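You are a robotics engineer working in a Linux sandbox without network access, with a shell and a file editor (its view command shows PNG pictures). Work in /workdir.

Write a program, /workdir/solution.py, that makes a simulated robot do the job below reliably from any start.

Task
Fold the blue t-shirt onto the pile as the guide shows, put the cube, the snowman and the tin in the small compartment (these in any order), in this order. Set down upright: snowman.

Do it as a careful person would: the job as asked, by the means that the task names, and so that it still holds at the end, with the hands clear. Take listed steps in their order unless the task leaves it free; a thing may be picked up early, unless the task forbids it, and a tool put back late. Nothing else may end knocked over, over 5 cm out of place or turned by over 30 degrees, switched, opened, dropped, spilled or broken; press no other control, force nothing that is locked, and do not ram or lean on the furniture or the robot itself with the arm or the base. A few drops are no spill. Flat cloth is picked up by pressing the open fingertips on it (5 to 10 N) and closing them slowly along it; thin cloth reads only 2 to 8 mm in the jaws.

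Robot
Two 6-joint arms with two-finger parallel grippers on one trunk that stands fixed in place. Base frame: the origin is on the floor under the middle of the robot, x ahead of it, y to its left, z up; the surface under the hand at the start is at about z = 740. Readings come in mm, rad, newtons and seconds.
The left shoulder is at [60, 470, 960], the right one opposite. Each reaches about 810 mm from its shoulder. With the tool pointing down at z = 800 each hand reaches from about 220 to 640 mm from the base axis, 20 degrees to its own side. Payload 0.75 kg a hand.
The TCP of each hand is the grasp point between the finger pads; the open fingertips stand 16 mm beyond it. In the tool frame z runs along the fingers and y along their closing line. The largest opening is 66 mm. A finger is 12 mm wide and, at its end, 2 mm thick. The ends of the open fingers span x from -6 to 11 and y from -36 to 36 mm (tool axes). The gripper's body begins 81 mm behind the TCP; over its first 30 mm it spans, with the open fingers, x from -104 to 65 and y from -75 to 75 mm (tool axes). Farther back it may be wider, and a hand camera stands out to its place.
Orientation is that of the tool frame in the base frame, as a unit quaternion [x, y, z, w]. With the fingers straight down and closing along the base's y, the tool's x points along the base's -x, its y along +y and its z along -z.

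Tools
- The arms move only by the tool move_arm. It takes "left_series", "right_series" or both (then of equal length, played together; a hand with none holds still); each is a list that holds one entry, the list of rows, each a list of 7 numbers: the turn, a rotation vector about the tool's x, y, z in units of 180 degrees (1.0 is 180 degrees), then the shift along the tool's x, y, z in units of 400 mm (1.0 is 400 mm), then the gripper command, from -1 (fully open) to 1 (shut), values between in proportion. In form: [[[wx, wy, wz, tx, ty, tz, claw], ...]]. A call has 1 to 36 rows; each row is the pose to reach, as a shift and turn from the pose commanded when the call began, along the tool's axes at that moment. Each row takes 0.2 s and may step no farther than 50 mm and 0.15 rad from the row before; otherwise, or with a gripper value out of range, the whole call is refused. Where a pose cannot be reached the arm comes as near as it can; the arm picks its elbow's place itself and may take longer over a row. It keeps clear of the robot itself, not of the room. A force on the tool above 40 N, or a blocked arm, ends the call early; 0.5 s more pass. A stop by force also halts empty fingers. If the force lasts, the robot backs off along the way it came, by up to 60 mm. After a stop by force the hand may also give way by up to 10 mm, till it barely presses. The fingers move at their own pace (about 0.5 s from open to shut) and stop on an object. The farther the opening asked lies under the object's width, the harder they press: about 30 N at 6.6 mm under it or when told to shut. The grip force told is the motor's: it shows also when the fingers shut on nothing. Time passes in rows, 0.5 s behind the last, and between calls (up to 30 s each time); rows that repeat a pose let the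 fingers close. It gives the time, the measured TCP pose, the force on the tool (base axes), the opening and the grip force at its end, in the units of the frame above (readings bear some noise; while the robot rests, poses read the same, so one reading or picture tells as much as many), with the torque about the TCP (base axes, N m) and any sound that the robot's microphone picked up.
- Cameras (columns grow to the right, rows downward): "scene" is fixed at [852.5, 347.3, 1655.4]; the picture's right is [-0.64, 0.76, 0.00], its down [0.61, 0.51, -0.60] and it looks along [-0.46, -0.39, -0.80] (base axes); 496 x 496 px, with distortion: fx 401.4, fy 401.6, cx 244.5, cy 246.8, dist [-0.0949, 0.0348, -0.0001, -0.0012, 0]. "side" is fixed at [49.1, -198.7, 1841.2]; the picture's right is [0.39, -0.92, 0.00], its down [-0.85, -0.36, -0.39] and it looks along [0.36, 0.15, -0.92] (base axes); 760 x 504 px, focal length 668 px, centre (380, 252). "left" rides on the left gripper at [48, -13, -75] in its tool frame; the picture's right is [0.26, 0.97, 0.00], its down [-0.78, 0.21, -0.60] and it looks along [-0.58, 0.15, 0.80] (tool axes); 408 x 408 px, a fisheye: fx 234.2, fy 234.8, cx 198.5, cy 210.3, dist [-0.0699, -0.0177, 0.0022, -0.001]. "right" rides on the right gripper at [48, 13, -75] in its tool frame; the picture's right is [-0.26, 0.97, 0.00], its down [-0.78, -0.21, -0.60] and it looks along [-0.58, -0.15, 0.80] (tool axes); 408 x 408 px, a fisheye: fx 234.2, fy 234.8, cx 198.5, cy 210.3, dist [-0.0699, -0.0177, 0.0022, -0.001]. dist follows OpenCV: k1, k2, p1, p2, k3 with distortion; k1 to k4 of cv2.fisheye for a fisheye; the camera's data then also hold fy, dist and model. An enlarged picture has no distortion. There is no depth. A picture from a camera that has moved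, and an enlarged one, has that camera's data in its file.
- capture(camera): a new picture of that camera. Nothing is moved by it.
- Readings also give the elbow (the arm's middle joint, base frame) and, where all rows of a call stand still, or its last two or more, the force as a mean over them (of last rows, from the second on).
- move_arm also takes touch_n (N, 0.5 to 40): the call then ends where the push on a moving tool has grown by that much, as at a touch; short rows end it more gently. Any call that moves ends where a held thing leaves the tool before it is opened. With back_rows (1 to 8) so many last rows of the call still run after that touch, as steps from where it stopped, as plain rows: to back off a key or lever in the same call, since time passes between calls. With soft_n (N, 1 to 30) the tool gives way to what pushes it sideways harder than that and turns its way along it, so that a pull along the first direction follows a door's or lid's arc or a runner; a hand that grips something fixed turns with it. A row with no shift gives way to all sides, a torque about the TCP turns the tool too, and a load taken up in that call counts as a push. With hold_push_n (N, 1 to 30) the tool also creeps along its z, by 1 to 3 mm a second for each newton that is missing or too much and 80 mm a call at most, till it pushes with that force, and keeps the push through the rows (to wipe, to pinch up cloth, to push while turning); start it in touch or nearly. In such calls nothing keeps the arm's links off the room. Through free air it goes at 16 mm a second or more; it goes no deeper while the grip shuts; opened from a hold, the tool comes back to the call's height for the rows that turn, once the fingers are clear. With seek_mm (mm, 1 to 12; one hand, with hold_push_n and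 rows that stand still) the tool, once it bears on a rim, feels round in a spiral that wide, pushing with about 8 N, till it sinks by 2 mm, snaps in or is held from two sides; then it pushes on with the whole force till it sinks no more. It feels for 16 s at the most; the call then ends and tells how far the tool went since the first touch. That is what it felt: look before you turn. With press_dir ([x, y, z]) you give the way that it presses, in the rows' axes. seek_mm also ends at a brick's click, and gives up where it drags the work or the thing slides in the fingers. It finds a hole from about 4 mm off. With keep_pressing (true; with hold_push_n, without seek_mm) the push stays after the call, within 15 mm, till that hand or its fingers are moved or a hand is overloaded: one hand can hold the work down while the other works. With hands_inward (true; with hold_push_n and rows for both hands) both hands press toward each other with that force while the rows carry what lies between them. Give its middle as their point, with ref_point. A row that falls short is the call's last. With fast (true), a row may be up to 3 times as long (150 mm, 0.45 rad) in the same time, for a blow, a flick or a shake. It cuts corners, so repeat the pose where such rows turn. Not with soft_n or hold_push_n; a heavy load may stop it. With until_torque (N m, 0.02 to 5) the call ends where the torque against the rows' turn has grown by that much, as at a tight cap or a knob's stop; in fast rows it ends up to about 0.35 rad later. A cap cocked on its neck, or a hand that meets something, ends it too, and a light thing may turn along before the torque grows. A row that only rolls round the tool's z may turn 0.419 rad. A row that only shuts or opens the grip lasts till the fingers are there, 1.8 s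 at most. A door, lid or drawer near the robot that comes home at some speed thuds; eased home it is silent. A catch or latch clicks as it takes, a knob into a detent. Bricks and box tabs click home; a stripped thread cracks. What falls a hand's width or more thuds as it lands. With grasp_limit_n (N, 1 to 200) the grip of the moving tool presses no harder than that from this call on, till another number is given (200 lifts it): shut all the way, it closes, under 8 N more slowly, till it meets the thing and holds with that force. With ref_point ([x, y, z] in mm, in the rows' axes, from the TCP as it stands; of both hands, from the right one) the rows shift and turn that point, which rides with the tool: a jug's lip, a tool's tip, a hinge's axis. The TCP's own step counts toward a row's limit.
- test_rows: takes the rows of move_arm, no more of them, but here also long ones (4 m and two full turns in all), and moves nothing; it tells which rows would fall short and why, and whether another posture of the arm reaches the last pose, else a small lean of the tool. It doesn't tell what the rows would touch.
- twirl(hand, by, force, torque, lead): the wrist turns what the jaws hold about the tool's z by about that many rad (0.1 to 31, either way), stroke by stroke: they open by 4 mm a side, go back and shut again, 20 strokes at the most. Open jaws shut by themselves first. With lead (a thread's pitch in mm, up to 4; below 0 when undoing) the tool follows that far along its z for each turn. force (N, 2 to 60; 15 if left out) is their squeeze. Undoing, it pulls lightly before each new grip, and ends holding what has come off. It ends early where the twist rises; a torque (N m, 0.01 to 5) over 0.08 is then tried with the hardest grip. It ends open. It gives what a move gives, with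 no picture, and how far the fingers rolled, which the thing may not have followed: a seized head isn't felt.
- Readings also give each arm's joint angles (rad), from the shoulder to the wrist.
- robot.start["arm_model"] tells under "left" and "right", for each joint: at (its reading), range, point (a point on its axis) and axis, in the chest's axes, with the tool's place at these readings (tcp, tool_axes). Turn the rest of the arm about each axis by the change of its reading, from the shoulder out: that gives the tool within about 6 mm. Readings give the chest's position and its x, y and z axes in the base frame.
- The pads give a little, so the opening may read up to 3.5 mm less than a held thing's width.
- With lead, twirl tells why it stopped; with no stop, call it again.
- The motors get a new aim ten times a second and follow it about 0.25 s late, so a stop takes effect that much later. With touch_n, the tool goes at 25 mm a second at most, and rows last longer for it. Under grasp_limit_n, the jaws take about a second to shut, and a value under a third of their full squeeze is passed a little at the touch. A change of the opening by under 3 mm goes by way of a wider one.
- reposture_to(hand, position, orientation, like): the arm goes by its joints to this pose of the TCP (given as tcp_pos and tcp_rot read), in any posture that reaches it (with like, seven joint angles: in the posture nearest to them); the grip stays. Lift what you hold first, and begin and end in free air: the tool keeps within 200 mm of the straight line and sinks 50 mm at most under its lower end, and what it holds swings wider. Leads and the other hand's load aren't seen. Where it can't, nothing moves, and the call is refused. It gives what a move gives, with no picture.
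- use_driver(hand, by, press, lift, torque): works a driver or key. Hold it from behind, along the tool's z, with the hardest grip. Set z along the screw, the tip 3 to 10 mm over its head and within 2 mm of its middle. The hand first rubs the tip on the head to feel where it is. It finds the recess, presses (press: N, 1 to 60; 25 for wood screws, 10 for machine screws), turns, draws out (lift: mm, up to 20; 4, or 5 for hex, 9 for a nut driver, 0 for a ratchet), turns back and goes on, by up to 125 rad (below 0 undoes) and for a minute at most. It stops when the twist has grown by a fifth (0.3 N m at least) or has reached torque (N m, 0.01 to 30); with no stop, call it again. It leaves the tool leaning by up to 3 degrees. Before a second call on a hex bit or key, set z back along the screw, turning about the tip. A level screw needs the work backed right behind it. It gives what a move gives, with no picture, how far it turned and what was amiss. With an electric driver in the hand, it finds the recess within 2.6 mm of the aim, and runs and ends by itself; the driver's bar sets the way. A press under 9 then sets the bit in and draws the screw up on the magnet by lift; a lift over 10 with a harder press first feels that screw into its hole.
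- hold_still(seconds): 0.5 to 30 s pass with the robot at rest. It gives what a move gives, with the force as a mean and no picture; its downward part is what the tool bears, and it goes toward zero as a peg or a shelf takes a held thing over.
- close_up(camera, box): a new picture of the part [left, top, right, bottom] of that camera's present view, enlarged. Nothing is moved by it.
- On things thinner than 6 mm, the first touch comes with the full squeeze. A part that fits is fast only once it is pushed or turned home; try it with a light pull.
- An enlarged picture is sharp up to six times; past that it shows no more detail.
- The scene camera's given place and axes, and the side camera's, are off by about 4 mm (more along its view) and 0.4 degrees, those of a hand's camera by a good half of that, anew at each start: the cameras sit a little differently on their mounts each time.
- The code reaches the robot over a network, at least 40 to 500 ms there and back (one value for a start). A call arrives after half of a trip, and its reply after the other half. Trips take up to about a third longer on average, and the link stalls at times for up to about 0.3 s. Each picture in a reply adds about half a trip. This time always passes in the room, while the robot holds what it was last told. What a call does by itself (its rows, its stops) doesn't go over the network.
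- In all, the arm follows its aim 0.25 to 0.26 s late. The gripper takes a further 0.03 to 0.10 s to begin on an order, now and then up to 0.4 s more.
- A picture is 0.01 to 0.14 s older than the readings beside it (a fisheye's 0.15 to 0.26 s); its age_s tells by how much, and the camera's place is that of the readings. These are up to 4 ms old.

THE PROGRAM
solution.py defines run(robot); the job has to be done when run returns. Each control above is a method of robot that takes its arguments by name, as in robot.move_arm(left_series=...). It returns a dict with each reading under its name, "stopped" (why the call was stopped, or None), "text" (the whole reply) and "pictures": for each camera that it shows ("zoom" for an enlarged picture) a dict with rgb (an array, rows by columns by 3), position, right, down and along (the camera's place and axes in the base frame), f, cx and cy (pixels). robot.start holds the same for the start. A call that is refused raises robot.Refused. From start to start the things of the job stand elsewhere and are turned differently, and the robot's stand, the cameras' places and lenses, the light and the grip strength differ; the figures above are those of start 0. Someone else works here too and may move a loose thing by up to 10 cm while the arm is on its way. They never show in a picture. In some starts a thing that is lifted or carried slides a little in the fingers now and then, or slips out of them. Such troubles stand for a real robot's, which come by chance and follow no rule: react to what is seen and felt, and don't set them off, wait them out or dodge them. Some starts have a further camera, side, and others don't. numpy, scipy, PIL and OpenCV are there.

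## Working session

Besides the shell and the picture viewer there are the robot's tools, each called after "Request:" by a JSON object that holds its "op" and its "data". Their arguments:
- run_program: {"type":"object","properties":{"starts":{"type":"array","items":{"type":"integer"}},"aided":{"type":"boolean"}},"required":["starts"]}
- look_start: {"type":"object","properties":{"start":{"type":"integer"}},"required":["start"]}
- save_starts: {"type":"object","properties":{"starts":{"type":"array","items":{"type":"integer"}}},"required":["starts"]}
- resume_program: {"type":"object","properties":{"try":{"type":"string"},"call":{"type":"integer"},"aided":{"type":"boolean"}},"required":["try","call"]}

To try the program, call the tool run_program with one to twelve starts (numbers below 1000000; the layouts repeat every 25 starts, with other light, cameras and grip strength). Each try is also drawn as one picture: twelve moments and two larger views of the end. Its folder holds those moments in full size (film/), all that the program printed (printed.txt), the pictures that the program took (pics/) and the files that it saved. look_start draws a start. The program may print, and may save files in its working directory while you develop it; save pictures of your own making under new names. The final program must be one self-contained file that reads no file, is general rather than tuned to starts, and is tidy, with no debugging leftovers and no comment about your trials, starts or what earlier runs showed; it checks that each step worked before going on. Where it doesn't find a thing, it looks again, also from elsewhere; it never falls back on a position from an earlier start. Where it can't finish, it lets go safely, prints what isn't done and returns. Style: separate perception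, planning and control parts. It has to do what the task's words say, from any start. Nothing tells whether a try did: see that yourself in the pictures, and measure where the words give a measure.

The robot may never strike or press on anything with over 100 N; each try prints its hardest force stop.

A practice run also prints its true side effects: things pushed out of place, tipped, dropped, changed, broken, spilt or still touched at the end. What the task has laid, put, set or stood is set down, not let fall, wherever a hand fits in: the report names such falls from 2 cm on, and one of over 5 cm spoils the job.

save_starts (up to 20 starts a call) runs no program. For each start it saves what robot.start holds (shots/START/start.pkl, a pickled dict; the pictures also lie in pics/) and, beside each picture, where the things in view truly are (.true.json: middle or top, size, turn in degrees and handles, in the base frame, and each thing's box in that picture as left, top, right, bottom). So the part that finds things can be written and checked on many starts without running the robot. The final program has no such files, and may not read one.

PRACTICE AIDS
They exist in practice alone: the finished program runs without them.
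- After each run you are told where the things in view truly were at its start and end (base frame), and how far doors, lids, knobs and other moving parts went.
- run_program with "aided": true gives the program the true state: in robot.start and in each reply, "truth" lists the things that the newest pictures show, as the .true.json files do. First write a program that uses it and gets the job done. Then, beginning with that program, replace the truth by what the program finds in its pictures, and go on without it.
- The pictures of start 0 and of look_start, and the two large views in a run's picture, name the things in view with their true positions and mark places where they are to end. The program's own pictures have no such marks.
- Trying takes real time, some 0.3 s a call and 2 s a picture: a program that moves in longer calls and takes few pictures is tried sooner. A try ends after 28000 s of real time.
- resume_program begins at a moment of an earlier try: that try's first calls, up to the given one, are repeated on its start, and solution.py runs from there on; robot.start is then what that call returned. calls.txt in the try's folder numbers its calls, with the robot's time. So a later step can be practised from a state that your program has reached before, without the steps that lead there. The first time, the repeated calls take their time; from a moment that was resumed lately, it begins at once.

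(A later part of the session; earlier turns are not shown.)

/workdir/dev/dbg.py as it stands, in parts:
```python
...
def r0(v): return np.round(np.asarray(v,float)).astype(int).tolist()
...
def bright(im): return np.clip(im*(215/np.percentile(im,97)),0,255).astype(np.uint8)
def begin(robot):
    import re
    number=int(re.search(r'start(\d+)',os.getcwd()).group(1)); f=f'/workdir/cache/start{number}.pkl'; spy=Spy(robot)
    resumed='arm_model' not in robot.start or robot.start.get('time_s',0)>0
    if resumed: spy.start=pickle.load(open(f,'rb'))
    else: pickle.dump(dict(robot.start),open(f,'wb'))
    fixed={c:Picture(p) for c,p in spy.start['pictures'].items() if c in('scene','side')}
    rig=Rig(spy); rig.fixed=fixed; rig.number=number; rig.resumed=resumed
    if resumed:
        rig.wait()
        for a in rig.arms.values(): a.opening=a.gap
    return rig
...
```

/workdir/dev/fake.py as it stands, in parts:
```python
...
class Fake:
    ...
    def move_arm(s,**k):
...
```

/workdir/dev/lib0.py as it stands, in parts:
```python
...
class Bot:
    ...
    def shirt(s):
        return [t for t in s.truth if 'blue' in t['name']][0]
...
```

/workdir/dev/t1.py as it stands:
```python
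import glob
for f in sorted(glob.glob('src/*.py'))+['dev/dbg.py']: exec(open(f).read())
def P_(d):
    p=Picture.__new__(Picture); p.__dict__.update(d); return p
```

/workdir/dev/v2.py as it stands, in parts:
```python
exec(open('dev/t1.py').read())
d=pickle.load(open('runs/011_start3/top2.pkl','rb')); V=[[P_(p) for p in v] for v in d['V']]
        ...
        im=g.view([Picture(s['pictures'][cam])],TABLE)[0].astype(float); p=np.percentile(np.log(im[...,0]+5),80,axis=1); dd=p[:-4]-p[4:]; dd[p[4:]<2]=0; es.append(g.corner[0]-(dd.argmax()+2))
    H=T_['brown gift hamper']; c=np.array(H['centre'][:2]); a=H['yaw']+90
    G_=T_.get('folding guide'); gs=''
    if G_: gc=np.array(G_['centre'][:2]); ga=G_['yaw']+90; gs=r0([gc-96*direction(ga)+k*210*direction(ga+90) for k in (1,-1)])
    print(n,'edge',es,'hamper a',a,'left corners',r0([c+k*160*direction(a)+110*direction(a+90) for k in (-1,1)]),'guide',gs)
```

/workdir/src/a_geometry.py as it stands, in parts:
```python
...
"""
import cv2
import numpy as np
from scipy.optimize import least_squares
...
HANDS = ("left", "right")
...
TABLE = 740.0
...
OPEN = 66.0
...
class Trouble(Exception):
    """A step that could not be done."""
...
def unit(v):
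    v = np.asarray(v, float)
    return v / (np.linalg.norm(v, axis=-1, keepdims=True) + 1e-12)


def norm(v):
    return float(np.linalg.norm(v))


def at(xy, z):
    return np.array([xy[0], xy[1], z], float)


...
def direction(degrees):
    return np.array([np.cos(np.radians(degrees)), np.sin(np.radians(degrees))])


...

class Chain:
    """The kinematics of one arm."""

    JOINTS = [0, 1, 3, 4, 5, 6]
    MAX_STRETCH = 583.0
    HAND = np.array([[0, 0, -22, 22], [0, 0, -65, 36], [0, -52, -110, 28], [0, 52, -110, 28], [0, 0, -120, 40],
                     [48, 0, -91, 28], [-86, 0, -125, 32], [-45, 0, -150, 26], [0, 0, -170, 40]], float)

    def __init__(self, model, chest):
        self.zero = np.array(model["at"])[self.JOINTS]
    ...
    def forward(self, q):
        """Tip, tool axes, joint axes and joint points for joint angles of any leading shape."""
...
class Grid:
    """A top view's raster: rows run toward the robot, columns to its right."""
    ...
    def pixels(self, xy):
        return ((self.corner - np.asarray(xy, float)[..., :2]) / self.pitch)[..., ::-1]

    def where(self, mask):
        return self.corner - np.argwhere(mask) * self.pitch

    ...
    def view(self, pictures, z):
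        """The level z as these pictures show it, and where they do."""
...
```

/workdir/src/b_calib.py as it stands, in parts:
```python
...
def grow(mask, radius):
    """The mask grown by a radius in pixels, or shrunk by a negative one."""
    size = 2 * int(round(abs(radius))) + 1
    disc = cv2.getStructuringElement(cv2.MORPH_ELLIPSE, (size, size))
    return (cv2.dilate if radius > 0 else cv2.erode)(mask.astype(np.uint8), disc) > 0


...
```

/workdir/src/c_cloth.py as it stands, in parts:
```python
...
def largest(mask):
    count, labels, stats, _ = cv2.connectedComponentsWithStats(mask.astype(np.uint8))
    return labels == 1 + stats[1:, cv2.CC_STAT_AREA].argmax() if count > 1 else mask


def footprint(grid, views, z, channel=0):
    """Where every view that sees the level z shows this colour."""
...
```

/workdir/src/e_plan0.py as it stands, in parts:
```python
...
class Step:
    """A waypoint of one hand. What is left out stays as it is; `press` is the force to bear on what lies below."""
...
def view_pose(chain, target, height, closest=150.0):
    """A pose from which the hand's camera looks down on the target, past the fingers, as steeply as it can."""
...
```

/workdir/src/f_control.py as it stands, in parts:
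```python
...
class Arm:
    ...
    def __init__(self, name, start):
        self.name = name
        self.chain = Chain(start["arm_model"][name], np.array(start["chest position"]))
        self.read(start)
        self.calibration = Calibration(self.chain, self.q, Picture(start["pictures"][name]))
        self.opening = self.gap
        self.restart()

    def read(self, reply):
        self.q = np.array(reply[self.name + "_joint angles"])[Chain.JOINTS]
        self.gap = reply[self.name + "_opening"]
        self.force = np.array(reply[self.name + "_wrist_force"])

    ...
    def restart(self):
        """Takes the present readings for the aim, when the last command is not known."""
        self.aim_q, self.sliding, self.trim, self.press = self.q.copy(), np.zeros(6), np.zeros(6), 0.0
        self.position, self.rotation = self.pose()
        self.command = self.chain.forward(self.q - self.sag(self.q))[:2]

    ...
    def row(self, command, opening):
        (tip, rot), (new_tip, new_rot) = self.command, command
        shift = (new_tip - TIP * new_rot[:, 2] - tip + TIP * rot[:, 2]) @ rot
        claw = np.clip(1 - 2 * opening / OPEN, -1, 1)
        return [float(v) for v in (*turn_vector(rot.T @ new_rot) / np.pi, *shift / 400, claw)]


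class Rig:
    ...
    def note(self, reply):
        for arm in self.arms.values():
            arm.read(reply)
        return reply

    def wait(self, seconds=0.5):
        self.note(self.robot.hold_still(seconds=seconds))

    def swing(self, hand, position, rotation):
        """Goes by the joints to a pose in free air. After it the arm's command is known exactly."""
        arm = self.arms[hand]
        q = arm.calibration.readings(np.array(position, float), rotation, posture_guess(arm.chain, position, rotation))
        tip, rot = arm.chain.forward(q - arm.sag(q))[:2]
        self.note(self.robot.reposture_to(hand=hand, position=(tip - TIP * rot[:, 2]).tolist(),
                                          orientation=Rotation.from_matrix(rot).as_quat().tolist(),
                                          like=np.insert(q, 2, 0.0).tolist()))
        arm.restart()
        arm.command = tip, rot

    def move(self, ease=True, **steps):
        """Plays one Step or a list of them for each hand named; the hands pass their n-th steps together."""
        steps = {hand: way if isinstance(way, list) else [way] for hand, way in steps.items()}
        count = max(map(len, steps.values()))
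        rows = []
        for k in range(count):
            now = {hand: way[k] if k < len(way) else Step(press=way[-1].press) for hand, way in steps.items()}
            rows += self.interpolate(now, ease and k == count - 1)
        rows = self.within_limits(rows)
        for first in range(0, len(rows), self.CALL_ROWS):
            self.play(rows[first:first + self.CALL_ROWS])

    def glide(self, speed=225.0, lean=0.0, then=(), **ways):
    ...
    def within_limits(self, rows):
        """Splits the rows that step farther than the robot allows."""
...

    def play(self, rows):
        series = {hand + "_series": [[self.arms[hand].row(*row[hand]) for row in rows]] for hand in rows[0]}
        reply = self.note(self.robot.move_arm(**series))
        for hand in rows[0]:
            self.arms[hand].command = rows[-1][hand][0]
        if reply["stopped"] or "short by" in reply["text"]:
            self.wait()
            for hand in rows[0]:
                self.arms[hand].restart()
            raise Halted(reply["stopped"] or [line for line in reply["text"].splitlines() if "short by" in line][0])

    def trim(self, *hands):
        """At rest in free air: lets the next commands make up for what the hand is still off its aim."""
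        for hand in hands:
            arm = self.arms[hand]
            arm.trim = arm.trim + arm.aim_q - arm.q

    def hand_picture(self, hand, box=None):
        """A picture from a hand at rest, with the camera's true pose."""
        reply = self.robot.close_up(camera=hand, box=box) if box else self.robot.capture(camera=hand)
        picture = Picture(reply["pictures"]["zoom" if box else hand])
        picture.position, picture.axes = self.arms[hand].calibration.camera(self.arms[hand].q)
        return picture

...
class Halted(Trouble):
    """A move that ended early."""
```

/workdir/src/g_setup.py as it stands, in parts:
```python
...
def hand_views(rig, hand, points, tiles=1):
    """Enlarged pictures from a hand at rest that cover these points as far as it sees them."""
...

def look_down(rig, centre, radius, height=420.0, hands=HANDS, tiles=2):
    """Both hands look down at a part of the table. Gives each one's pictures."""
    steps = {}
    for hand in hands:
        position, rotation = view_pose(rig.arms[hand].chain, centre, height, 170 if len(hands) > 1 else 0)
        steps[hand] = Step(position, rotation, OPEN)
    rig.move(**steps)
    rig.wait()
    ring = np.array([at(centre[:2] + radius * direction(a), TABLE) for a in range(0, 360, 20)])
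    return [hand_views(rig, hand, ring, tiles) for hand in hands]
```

View /workdir/tmp/m.png

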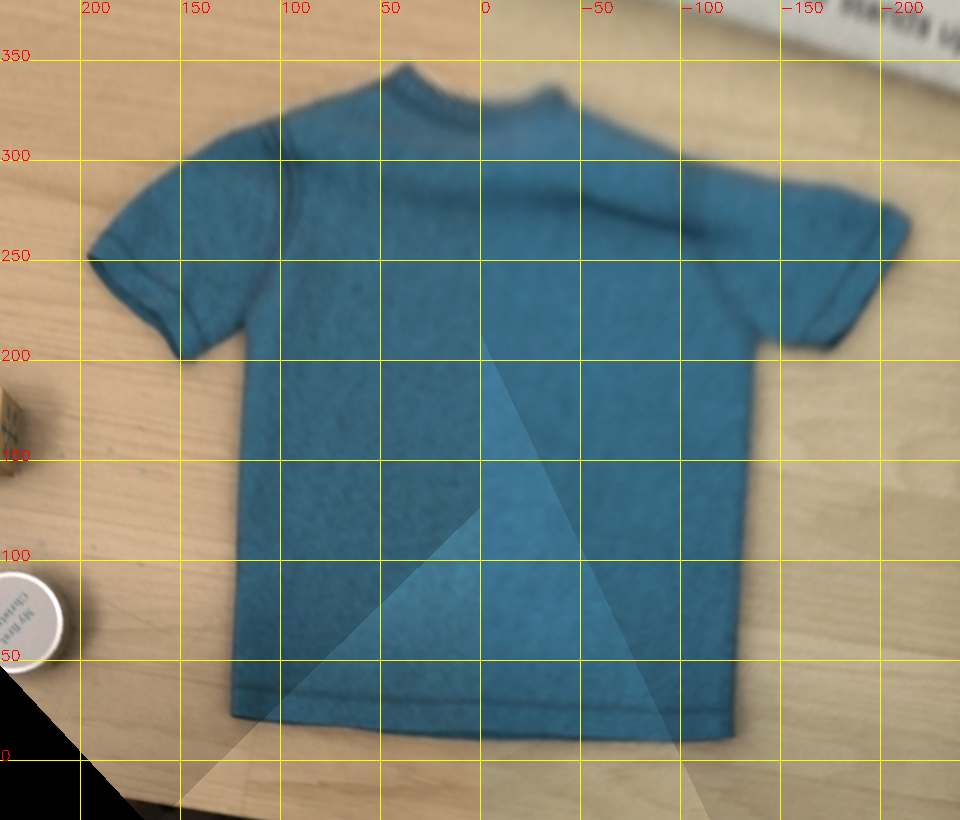

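```bash
cd /workdir; python3 - <<'E'
s=open('dev/v2.py').read()
s=s.replace("H=T_['brown gift hamper']; c=","H=T_.get('brown gift hamper',dict(centre=[0,0],yaw=0)); c=").replace("'edge',es,","'edge',r0(es),")
s=s.replace("'guide',gs)","'guide',gs,'heap',r0(T_['blue baby t-shirt']['centre'][:2]),[r0(T_[k]['centre'][:2]) for k in ('cube','snowman','tin') if k in T_])")
exec(s)
E
```

```text
0 edge [180, 200] hamper a -18.0 left corners [[338, -223], [642, -322]] guide [[574, 200], [676, -208]] heap [438, 39] [[342, 300], [516, 293], [523, 126]]
1 edge [246, 232] hamper a -26.0 left corners [[403, -228], [691, -368]] guide  heap [435, -105] [[404, 295], [294, 238], [444, 97]]
2 edge [338, 266] hamper a 90 left corners [[-110, -160], [-110, 160]] guide  heap [510, -116] [[433, 159], [462, 319], [561, 71]]
3 edge [244, 193] hamper a 5.0 left corners [[272, -273], [591, -245]] guide [[692, 115], [634, -301]] heap [404, -33] [[403, 265], [402, 355], [314, 231]]
4 edge [161, 184] hamper a 8.0 left corners [[309, -290], [626, -246]] guide  heap [531, -68] [[463, 177], [352, 106], [580, 320]]
5 edge [251, 218] hamper a 10.0 left corners [[291, -318], [606, -263]] guide  heap [485, -51] [[298, 136], [566, 354], [531, 209]]
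6 edge [153, 218] hamper a 4.0 left corners [[299, -374], [618, -352]] guide  heap [514, -40] [[564, 110], [416, 139], [500, 186]]
7 edge [284, 164] hamper a 90 left corners [[-110, -160], [-110, 160]] guide  heap [577, -95] [[657, 213], [512, 175], [431, 135]]
8 edge [338, 318] hamper a 4.0 left corners [[376, -373], [695, -351]] guide  heap [637, -142] [[547, 265], [501, 137], [619, 44]]
9 edge [205, 233] hamper a 2.0 left corners [[268, -354], [588, -342]] guide  heap [491, -120] [[445, 156], [395, 307], [602, 177]]
10 edge [338, 197] hamper a -4.0 left corners [[307, -260], [626, -282]] guide  heap [427, -124] [[530, 238], [594, 25], [321, 318]]
11 edge [190, 193] hamper a 4.0 left corners [[343, -190], [662, -168]] guide  heap [391, -52] [[342, 267], [344, 181], [524, 141]]
12 edge [298, 331] hamper a 90 left corners [[-110, -160], [-110, 160]] guide  heap [576, -44] [[621, 335], [479, 160], [457, 302]]
13 edge [338, 249] hamper a 13.0 left corners [[278, -334], [590, -262]] guide  heap [391, -77] [[518, 152], [620, 350], [419, 248]]
14 edge [228, 227] hamper a 90 left corners [[-110, -160], [-110, 160]] guide  heap [437, -101] [[354, 255], [292, 80], [566, 189]]
15 edge [338, 240] hamper a -8.0 left corners [[325, -248], [642, -292]] guide  heap [476, -65] [[486, 120], [576, 121], [356, 293]]
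16 edge [205, 258] hamper a 10.0 left corners [[294, -296], [609, -241]] guide  heap [493, -101] [[282, 168], [314, 95], [318, -21]]
17 edge [216, 187] hamper a 8.0 left corners [[282, -310], [599, -266]] guide  heap [454, -122] [[345, 152], [279, 281], [460, 188]]
18 edge [164, 294] hamper a -22.0 left corners [[340, -297], [637, -417]] guide [[721, 101], [655, -313]] heap [415, -122] [[301, -15], [425, 164], [493, 85]]
19 edge [338, 182] hamper a -7.0 left corners [[283, -209], [600, -248]] guide [[615, 107], [637, -313]] heap [360, 12] [[404, 313], [572, 273], [317, 142]]
20 edge [249, 247] hamper a -4.0 left corners [[381, -289], [700, -311]] guide [[665, 230], [643, -190]] heap [393, -76] [[380, 339], [547, 331], [518, 245]]
21 edge [239, 169] hamper a 21.0 left corners [[325, -283], [624, -168]] guide  heap [389, -43] [[561, 304], [325, 228], [344, 148]]
22 edge [184, 165] hamper a 90 left corners [[-110, -160], [-110, 160]] guide  heap [345, -30] [[456, 418], [324, 251], [450, 270]]
23 edge [289, 192] hamper a 3.0 left corners [[339, -282], [659, -265]] guide  heap [462, -92] [[621, 65], [470, 228], [542, 105]]
24 edge [319, 222] hamper a -19.0 left corners [[335, -154], [637, -258]] guide  heap [503, -9] [[408, 302], [467, 260], [465, 392]]
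```

```bash
cd /workdir
python3 - <<'E'
s=open('src/a_geometry.py').read()
s=s.replace('''class Chain:
''','''class Frame:
    """Coordinates on the table: u along a heading from an origin, v to its left."""

    def __init__(self, origin, angle):
        self.origin, self.angle = np.array(origin[:2], float), float(angle)
        self.along, self.across = direction(angle), direction(angle + 90)

    def world(self, u, v):
        return self.origin + np.multiply.outer(u, self.along) + np.multiply.outer(v, self.across)

    def local(self, xy):
        return (np.asarray(xy, float)[..., :2] - self.origin) @ np.array([self.along, self.across]).T


class Chain:
''',1)
s=s.replace("import cv2\n","import re\n\nimport cv2\n",1)
open('src/a_geometry.py','w').write(s)

s=open('src/f_control.py').read()
s=s.replace('''        self.opening = self.gap
        self.restart()''','''        self.opening, self.least_gap, self.synced = self.gap, None, False
        self.restart()''')
s=s.replace('''        arm.command = tip, rot

''','''        arm.command, arm.synced = (tip, rot), True

''')
s=s.replace('''        rows = self.within_limits(rows)
        for first in range(0, len(rows), self.CALL_ROWS):
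            self.play(rows[first:first + self.CALL_ROWS])
''','''        while rows:
            rows = self.within_limits(rows)
            rows = rows[self.play(rows[:self.CALL_ROWS]):]
''')
a=s.index('    def play('); b=s.index('    def trim(')
s=s[:a]+'''    def play(self, rows):
        """Sends rows to the robot and tells how many it got through."""
        arms = [self.arms[hand] for hand in rows[0]]
        reply = self.note(self.robot.move_arm(
            **{arm.name + "_series": [[arm.row(*row[arm.name]) for row in rows]] for arm in arms}))
        stopped, short = reply["stopped"], re.search(r".*short by.*", reply["text"])
        for arm in arms:
            arm.command = arm.chain.forward(arm.q)[:2] if stopped else rows[-1][arm.name][0]
            arm.synced &= not (stopped or short)
        lost = [arm for arm in self.arms.values() if arm.least_gap is not None and arm.gap < arm.least_gap]
        shifted = re.search(r"row (\\d+).*left the tool", stopped or "")
        if not lost and not short and (shifted or not stopped):
            return max(1, int(shifted.group(1))) if shifted else len(rows)
        self.wait()
        for arm in arms:
            command = arm.command
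            arm.restart()
            arm.command = arm.command if short else command
        for arm in lost:
            arm.least_gap = None
        raise Halted(f"the {lost[0].name} hand lost its hold" if lost else stopped or short.group(0))

'''+s[b:]
open('src/f_control.py','w').write(s)

s=open('src/g_setup.py').read()
a=s.index('def look_down(')
s=s[:a]+'''def look_down(rig, centre, radius, height=420.0, hands=HANDS, tiles=2):
    """Empty hands look down at a part of the table. Gives each one's pictures."""
    poses = {hand: view_pose(rig.arms[hand].chain, centre, height, 170 if len(hands) > 1 else 0) for hand in hands}
    rig.move(**{hand: Step(*pose, OPEN) for hand, pose in poses.items()})
    for hand in hands:
        if not rig.arms[hand].synced:
            rig.swing(hand, *poses[hand])
    rig.wait()
    ring = np.array([at(centre[:2] + radius * direction(a), TABLE) for a in range(0, 360, 20)])
    return [hand_views(rig, hand, ring, tiles) for hand in hands]
'''
open('src/g_setup.py','w').write(s)
E
cat >> src/c_cloth.py <<'E'

def filled(mask):
    contours, _ = cv2.findContours(mask.astype(np.uint8), cv2.RETR_EXTERNAL, cv2.CHAIN_APPROX_NONE)
    return cv2.drawContours(np.zeros(mask.shape, np.uint8), contours, -1, 1, -1) > 0


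class Shape:
    """An outline on the table, as the points inside it, one to the square millimetre, in a frame of its own."""

    def __init__(self, points, frame):
        self.points = points
        self.set_frame(frame)

    def set_frame(self, frame):
        self.frame = frame
        self.u, self.v = frame.local(self.points).T

    def along(self, v):
        """The least and the greatest u on the line v; not numbers where it misses the shape."""
        u = self.u[np.abs(self.v - v) < 1.5]
        return np.array([u.min(), u.max()] if len(u) > 8 else [np.nan, np.nan])

    def across(self, u):
        v = self.v[np.abs(self.u - u) < 1.5]
        return np.array([v.min(), v.max()] if len(v) > 8 else [np.nan, np.nan])

    def centre_on_sides(self, first, last):
        """Lays the u axis midway between the sides, as they run between two values of u. Gives their distance."""
        stations = np.linspace(first, last, 12)
        sides = np.array([self.across(u) for u in stations])
        known = ~np.isnan(sides[:, 0])
        if known.sum() < 4:
            return 0.0
        slope, offset = np.polyfit(stations[known], sides[known].mean(1), 1)
        self.set_frame(Frame(self.frame.world(0, offset), self.frame.angle + np.degrees(np.arctan(slope))))
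        return float(np.median(np.diff(sides[known])))


class Shirt(Shape):
    """The blue shirt. Where its hem shows, `width` is the hem's and the frame runs from its middle into the body."""

    def __init__(self, grid, views, z=TABLE + 4):
        blue = largest(footprint(grid, views, z))
        whole = grow(grow(filled(blue), -2), 2)
        if whole.sum() < 4000:
            raise Trouble("the blue t-shirt is not in sight")
        points = grid.where(whole)
        super().__init__(points, Frame(points.mean(0), 0))
        self.print_shows = (whole & ~blue).sum() > 250
        self.width = self.length = None

    def square_end(self, widths, angles, depth=70.0):
        """Looks for an end of the outline that is square and of a width in this range, and sets the frame there."""
        sparse, best = self.points[::7], (0.86, None)
        for angle in angles:
            u, v = Frame((0, 0), angle).local(sparse).T
            end = np.partition(u, 12)[12]
            band = v[(u > end + 15) & (u < end + depth)]
            low, high = np.percentile(band, [1.5, 98.5]) + np.array([-0.015, 0.015]) * np.ptp(band)
            fill = 7 * (u < end + depth).sum() / ((high - low) * depth)
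            if widths[0] < high - low < widths[1] and fill > best[0]:
                best = fill, Frame(Frame((0, 0), angle).world(end, (low + high) / 2), angle)
        if best[1] is not None:
            self.set_frame(best[1])
            self.length = self.u[np.abs(self.v) < 60].max()
            self.width = self.centre_on_sides(15, 170 if self.length > 290 else depth + 10)
            self.set_frame(Frame(self.frame.world(np.nanmedian([self.along(v)[0] for v in range(-60, 61, 20)]), 0),
                                 self.frame.angle))
            self.length = self.u[np.abs(self.v) < 60].max()
        return best[1] is not None

    def sleeve(self, side):
        """The points, as u and v, of what lies beyond the body on its left (1) or right (-1) side."""
        beyond = (side * self.v > self.width / 2 + 10) & (self.u > 60)
        return np.c_[self.u[beyond], self.v[beyond]]

    def tips(self):
        """The corners that stick out of the outline, the farthest first, each with the way into the cloth."""
        sparse = self.points[::3]
        hull = cv2.convexHull(sparse.astype(np.float32))[:, 0]
        tips = []
        for point in hull[np.argsort(-np.linalg.norm(hull - sparse.mean(0), axis=1))]:
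            if all(norm(point - other) > 55 for other, _ in tips):
                tips.append((point, self.inward(point)))
        return tips

    def inward(self, point):
        return unit(self.points[np.linalg.norm(self.points - point, axis=1) < 35].mean(0) - point)

E
cat > dev/v3.py <<'E'
exec(open('dev/t1.py').read())
ims=[]
for f in sys.argv[1:]:
    d=pickle.load(open(f,'rb')); V=[[P_(p) for p in v] for v in d['V']]; g=Grid((170,690),(-260,260)); im=bright(g.view(V[1],744)[0]); t=time.time()
    try: s=Shirt(g,V)
    except Trouble as e: print(f,e); continue
    ok=s.square_end((215,280),range(360)); px=g.pixels(s.points).astype(int); m=np.zeros(g.shape,np.uint8); m[px[:,1],px[:,0]]=1
    cv2.drawContours(im,cv2.findContours(m,0,1)[0],-1,(255,0,0),1)
    if ok: cv2.polylines(im,[g.pixels(s.frame.world(np.array([s.length,0,0,s.length]),np.array([1,1,-1,-1])*s.width/2)).astype(np.int32)],True,(255,255,0),1)
    for p,w in s.tips(): cv2.line(im,tuple(r0(g.pixels(p))),tuple(r0(g.pixels(p+20*w))),(0,255,0),2)
    print(f[5:],len(s.points),s.print_shows,ok and (r0([s.frame.angle,s.width,s.length]),[len(s.sleeve(k)) for k in (1,-1)]),round(time.time()-t,2))
    cv2.putText(im,f[5:-4],(4,20),0,0.7,(255,0,0),2); ims.append(cv2.resize(im,(320,320),interpolation=cv2.INTER_AREA))
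while len(ims)%5: ims.append(ims[0]*0)
cv2.imwrite('tmp/m.png',np.vstack([np.hstack(ims[i:i+5]) for i in range(0,len(ims),5)])[...,::-1])
E
python3 dev/v3.py runs/011_start{3,20,22,24,28,45,72}/top2.pkl runs/011_start{53,70,72,74,49,24,47}/top1.pkl runs/011_start53/top0.pkl runs/009_start{3,20}/top2.pkl runs/008_start{47,53,72}/top1.pkl
```

```text
011_start3/top2.pkl 85137 False ([6, 249, 323], [4546, 3610]) 0.17
011_start20/top2.pkl 83074 False ([2, 249, 319], [2654, 3385]) 0.17
011_start22/top2.pkl 40163 False False 0.15
011_start24/top2.pkl 78010 False ([358, 248, 310], [457, 4190]) 0.18
011_start28/top2.pkl 62904 False ([362, 240, 268], [2795, 1285]) 0.15
011_start45/top2.pkl 35963 False ([14, 257, 283], [0, 0]) 0.14
runs/011_start72/top2.pkl the blue t-shirt is not in sight
011_start53/top1.pkl 61221 False ([178, 252, 226], [1801, 2666]) 0.15
011_start70/top1.pkl 60292 False ([177, 245, 225], [2978, 2202]) 0.15
runs/011_start72/top1.pkl the blue t-shirt is not in sight
011_start74/top1.pkl 61509 False ([175, 250, 227], [2732, 2362]) 0.16
011_start49/top1.pkl 50844 False ([170, 212, 205], [6135, 2131]) 0.16
011_start24/top1.pkl 48369 False ([180, 233, 192], [3453, 1133]) 0.13
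011_start47/top1.pkl 35696 False ([222, 246, 188], [1167, 0]) 0.12
011_start53/top0.pkl 24258 False ([186, 216, 153], [0, 0]) 0.12
009_start3/top2.pkl 65108 False ([6, 242, 290], [473, 2126]) 0.15
009_start20/top2.pkl 77452 False ([360, 239, 347], [2641, 45]) 0.15
008_start47/top1.pkl 43210 False ([76, 266, 248], [0, 132]) 0.15
008_start53/top1.pkl 34621 False False 0.14
008_start72/top1.pkl 38583 False False 0.14
```

View /workdir/tmp/m.png

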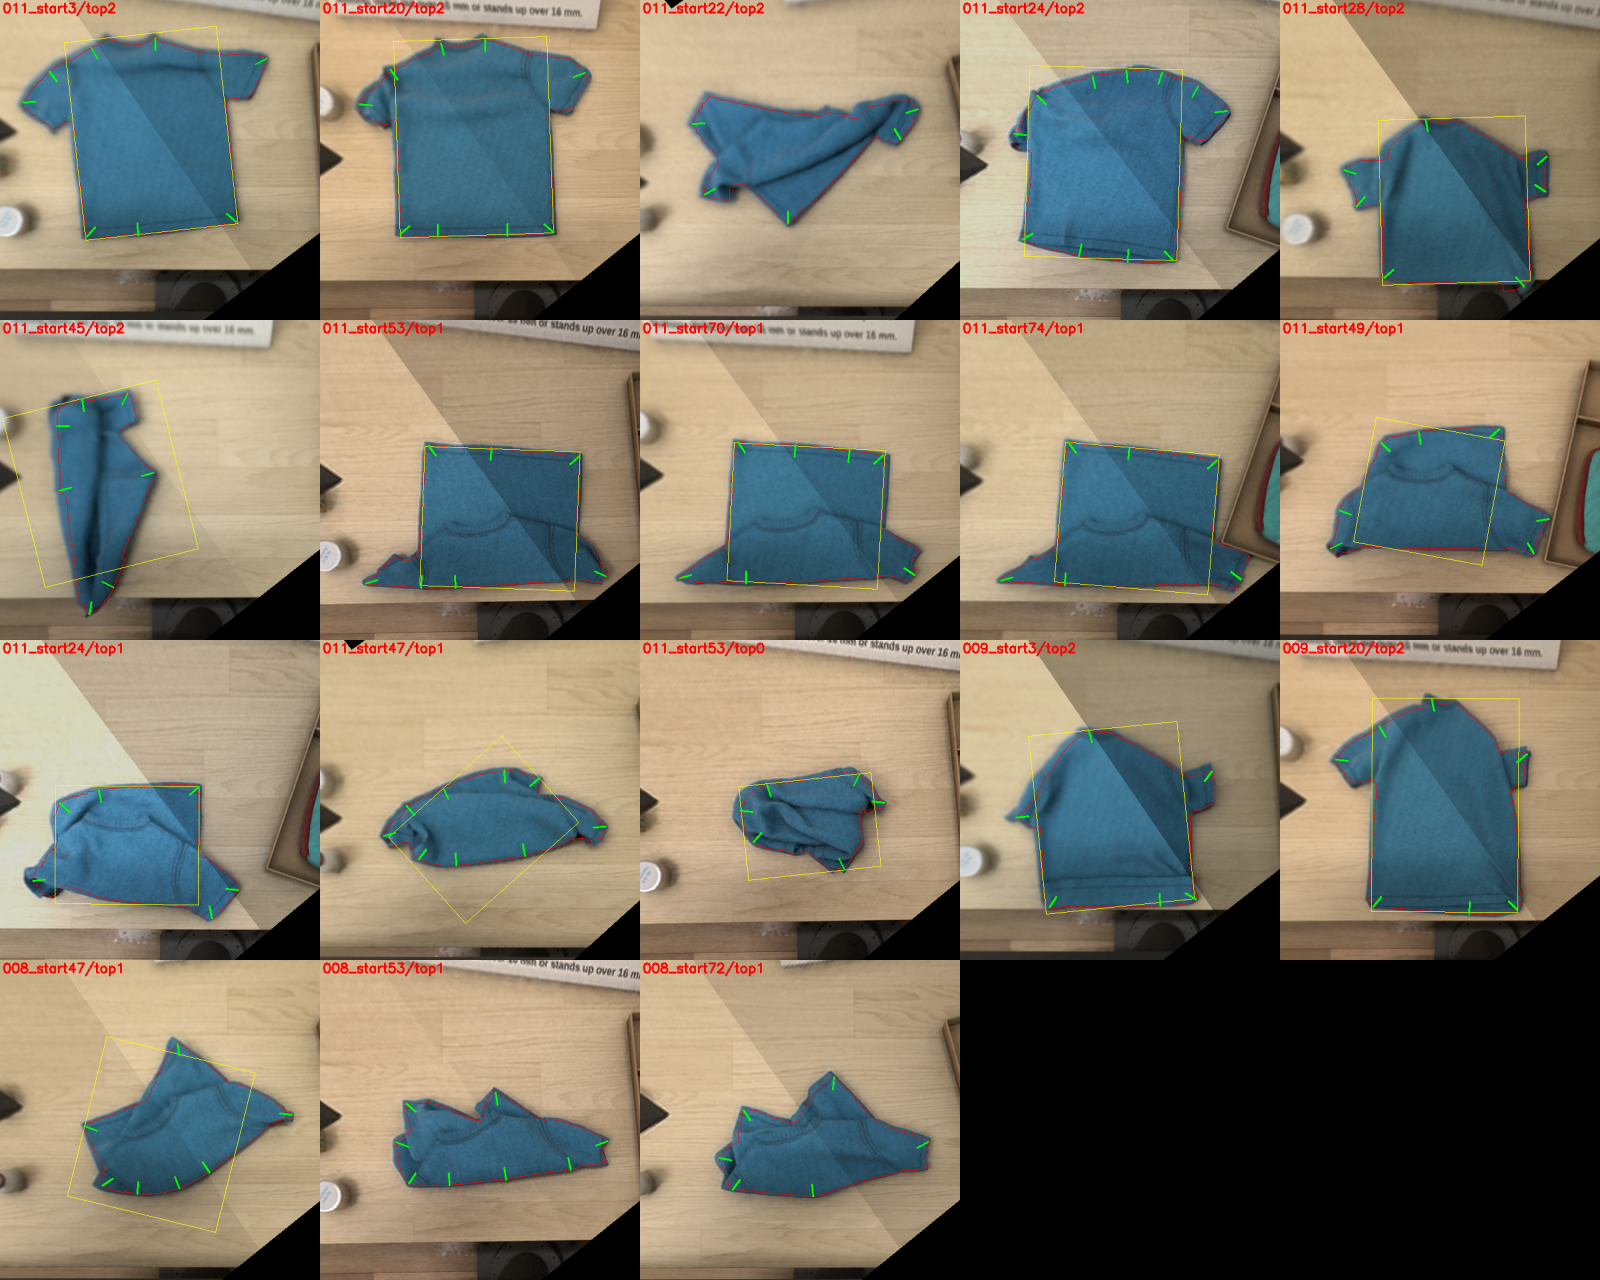

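```bash
cd /workdir; wc -l src/*.py dev/*.py; cat build.sh
```

```text
  271 src/a_geometry.py
  156 src/b_calib.py
  122 src/c_cloth.py
  179 src/e_plan0.py
  212 src/f_control.py
   59 src/g_setup.py
   53 dev/dbg.py
   16 dev/e1.py
   26 dev/e2.py
   28 dev/e3.py
   13 dev/e4.py
   39 dev/e5.py
    5 dev/e6.py
    3 dev/e7.py
   48 dev/e8.py
   41 dev/fake.py
   27 dev/fit1.py
    9 dev/fit2.py
   45 dev/fit3.py
    8 dev/heap.py
   67 dev/lib0.py
   12 dev/mont.py
   17 dev/overview.py
   19 dev/reg0.py
   63 dev/reg1.py
   15 dev/sheet.py
    4 dev/t1.py
    9 dev/v1.py
   27 dev/v2.py
   14 dev/v3.py
   61 dev/x_common.py
 1668 total
#!/bin/bash
cd /workdir
if [ -n "$1" ]; then cat src/*.py dev/dbg.py "$@" > solution.py; else cat src/*.py > solution.py; fi
python3 -m py_compile solution.py && wc -l solution.py
```

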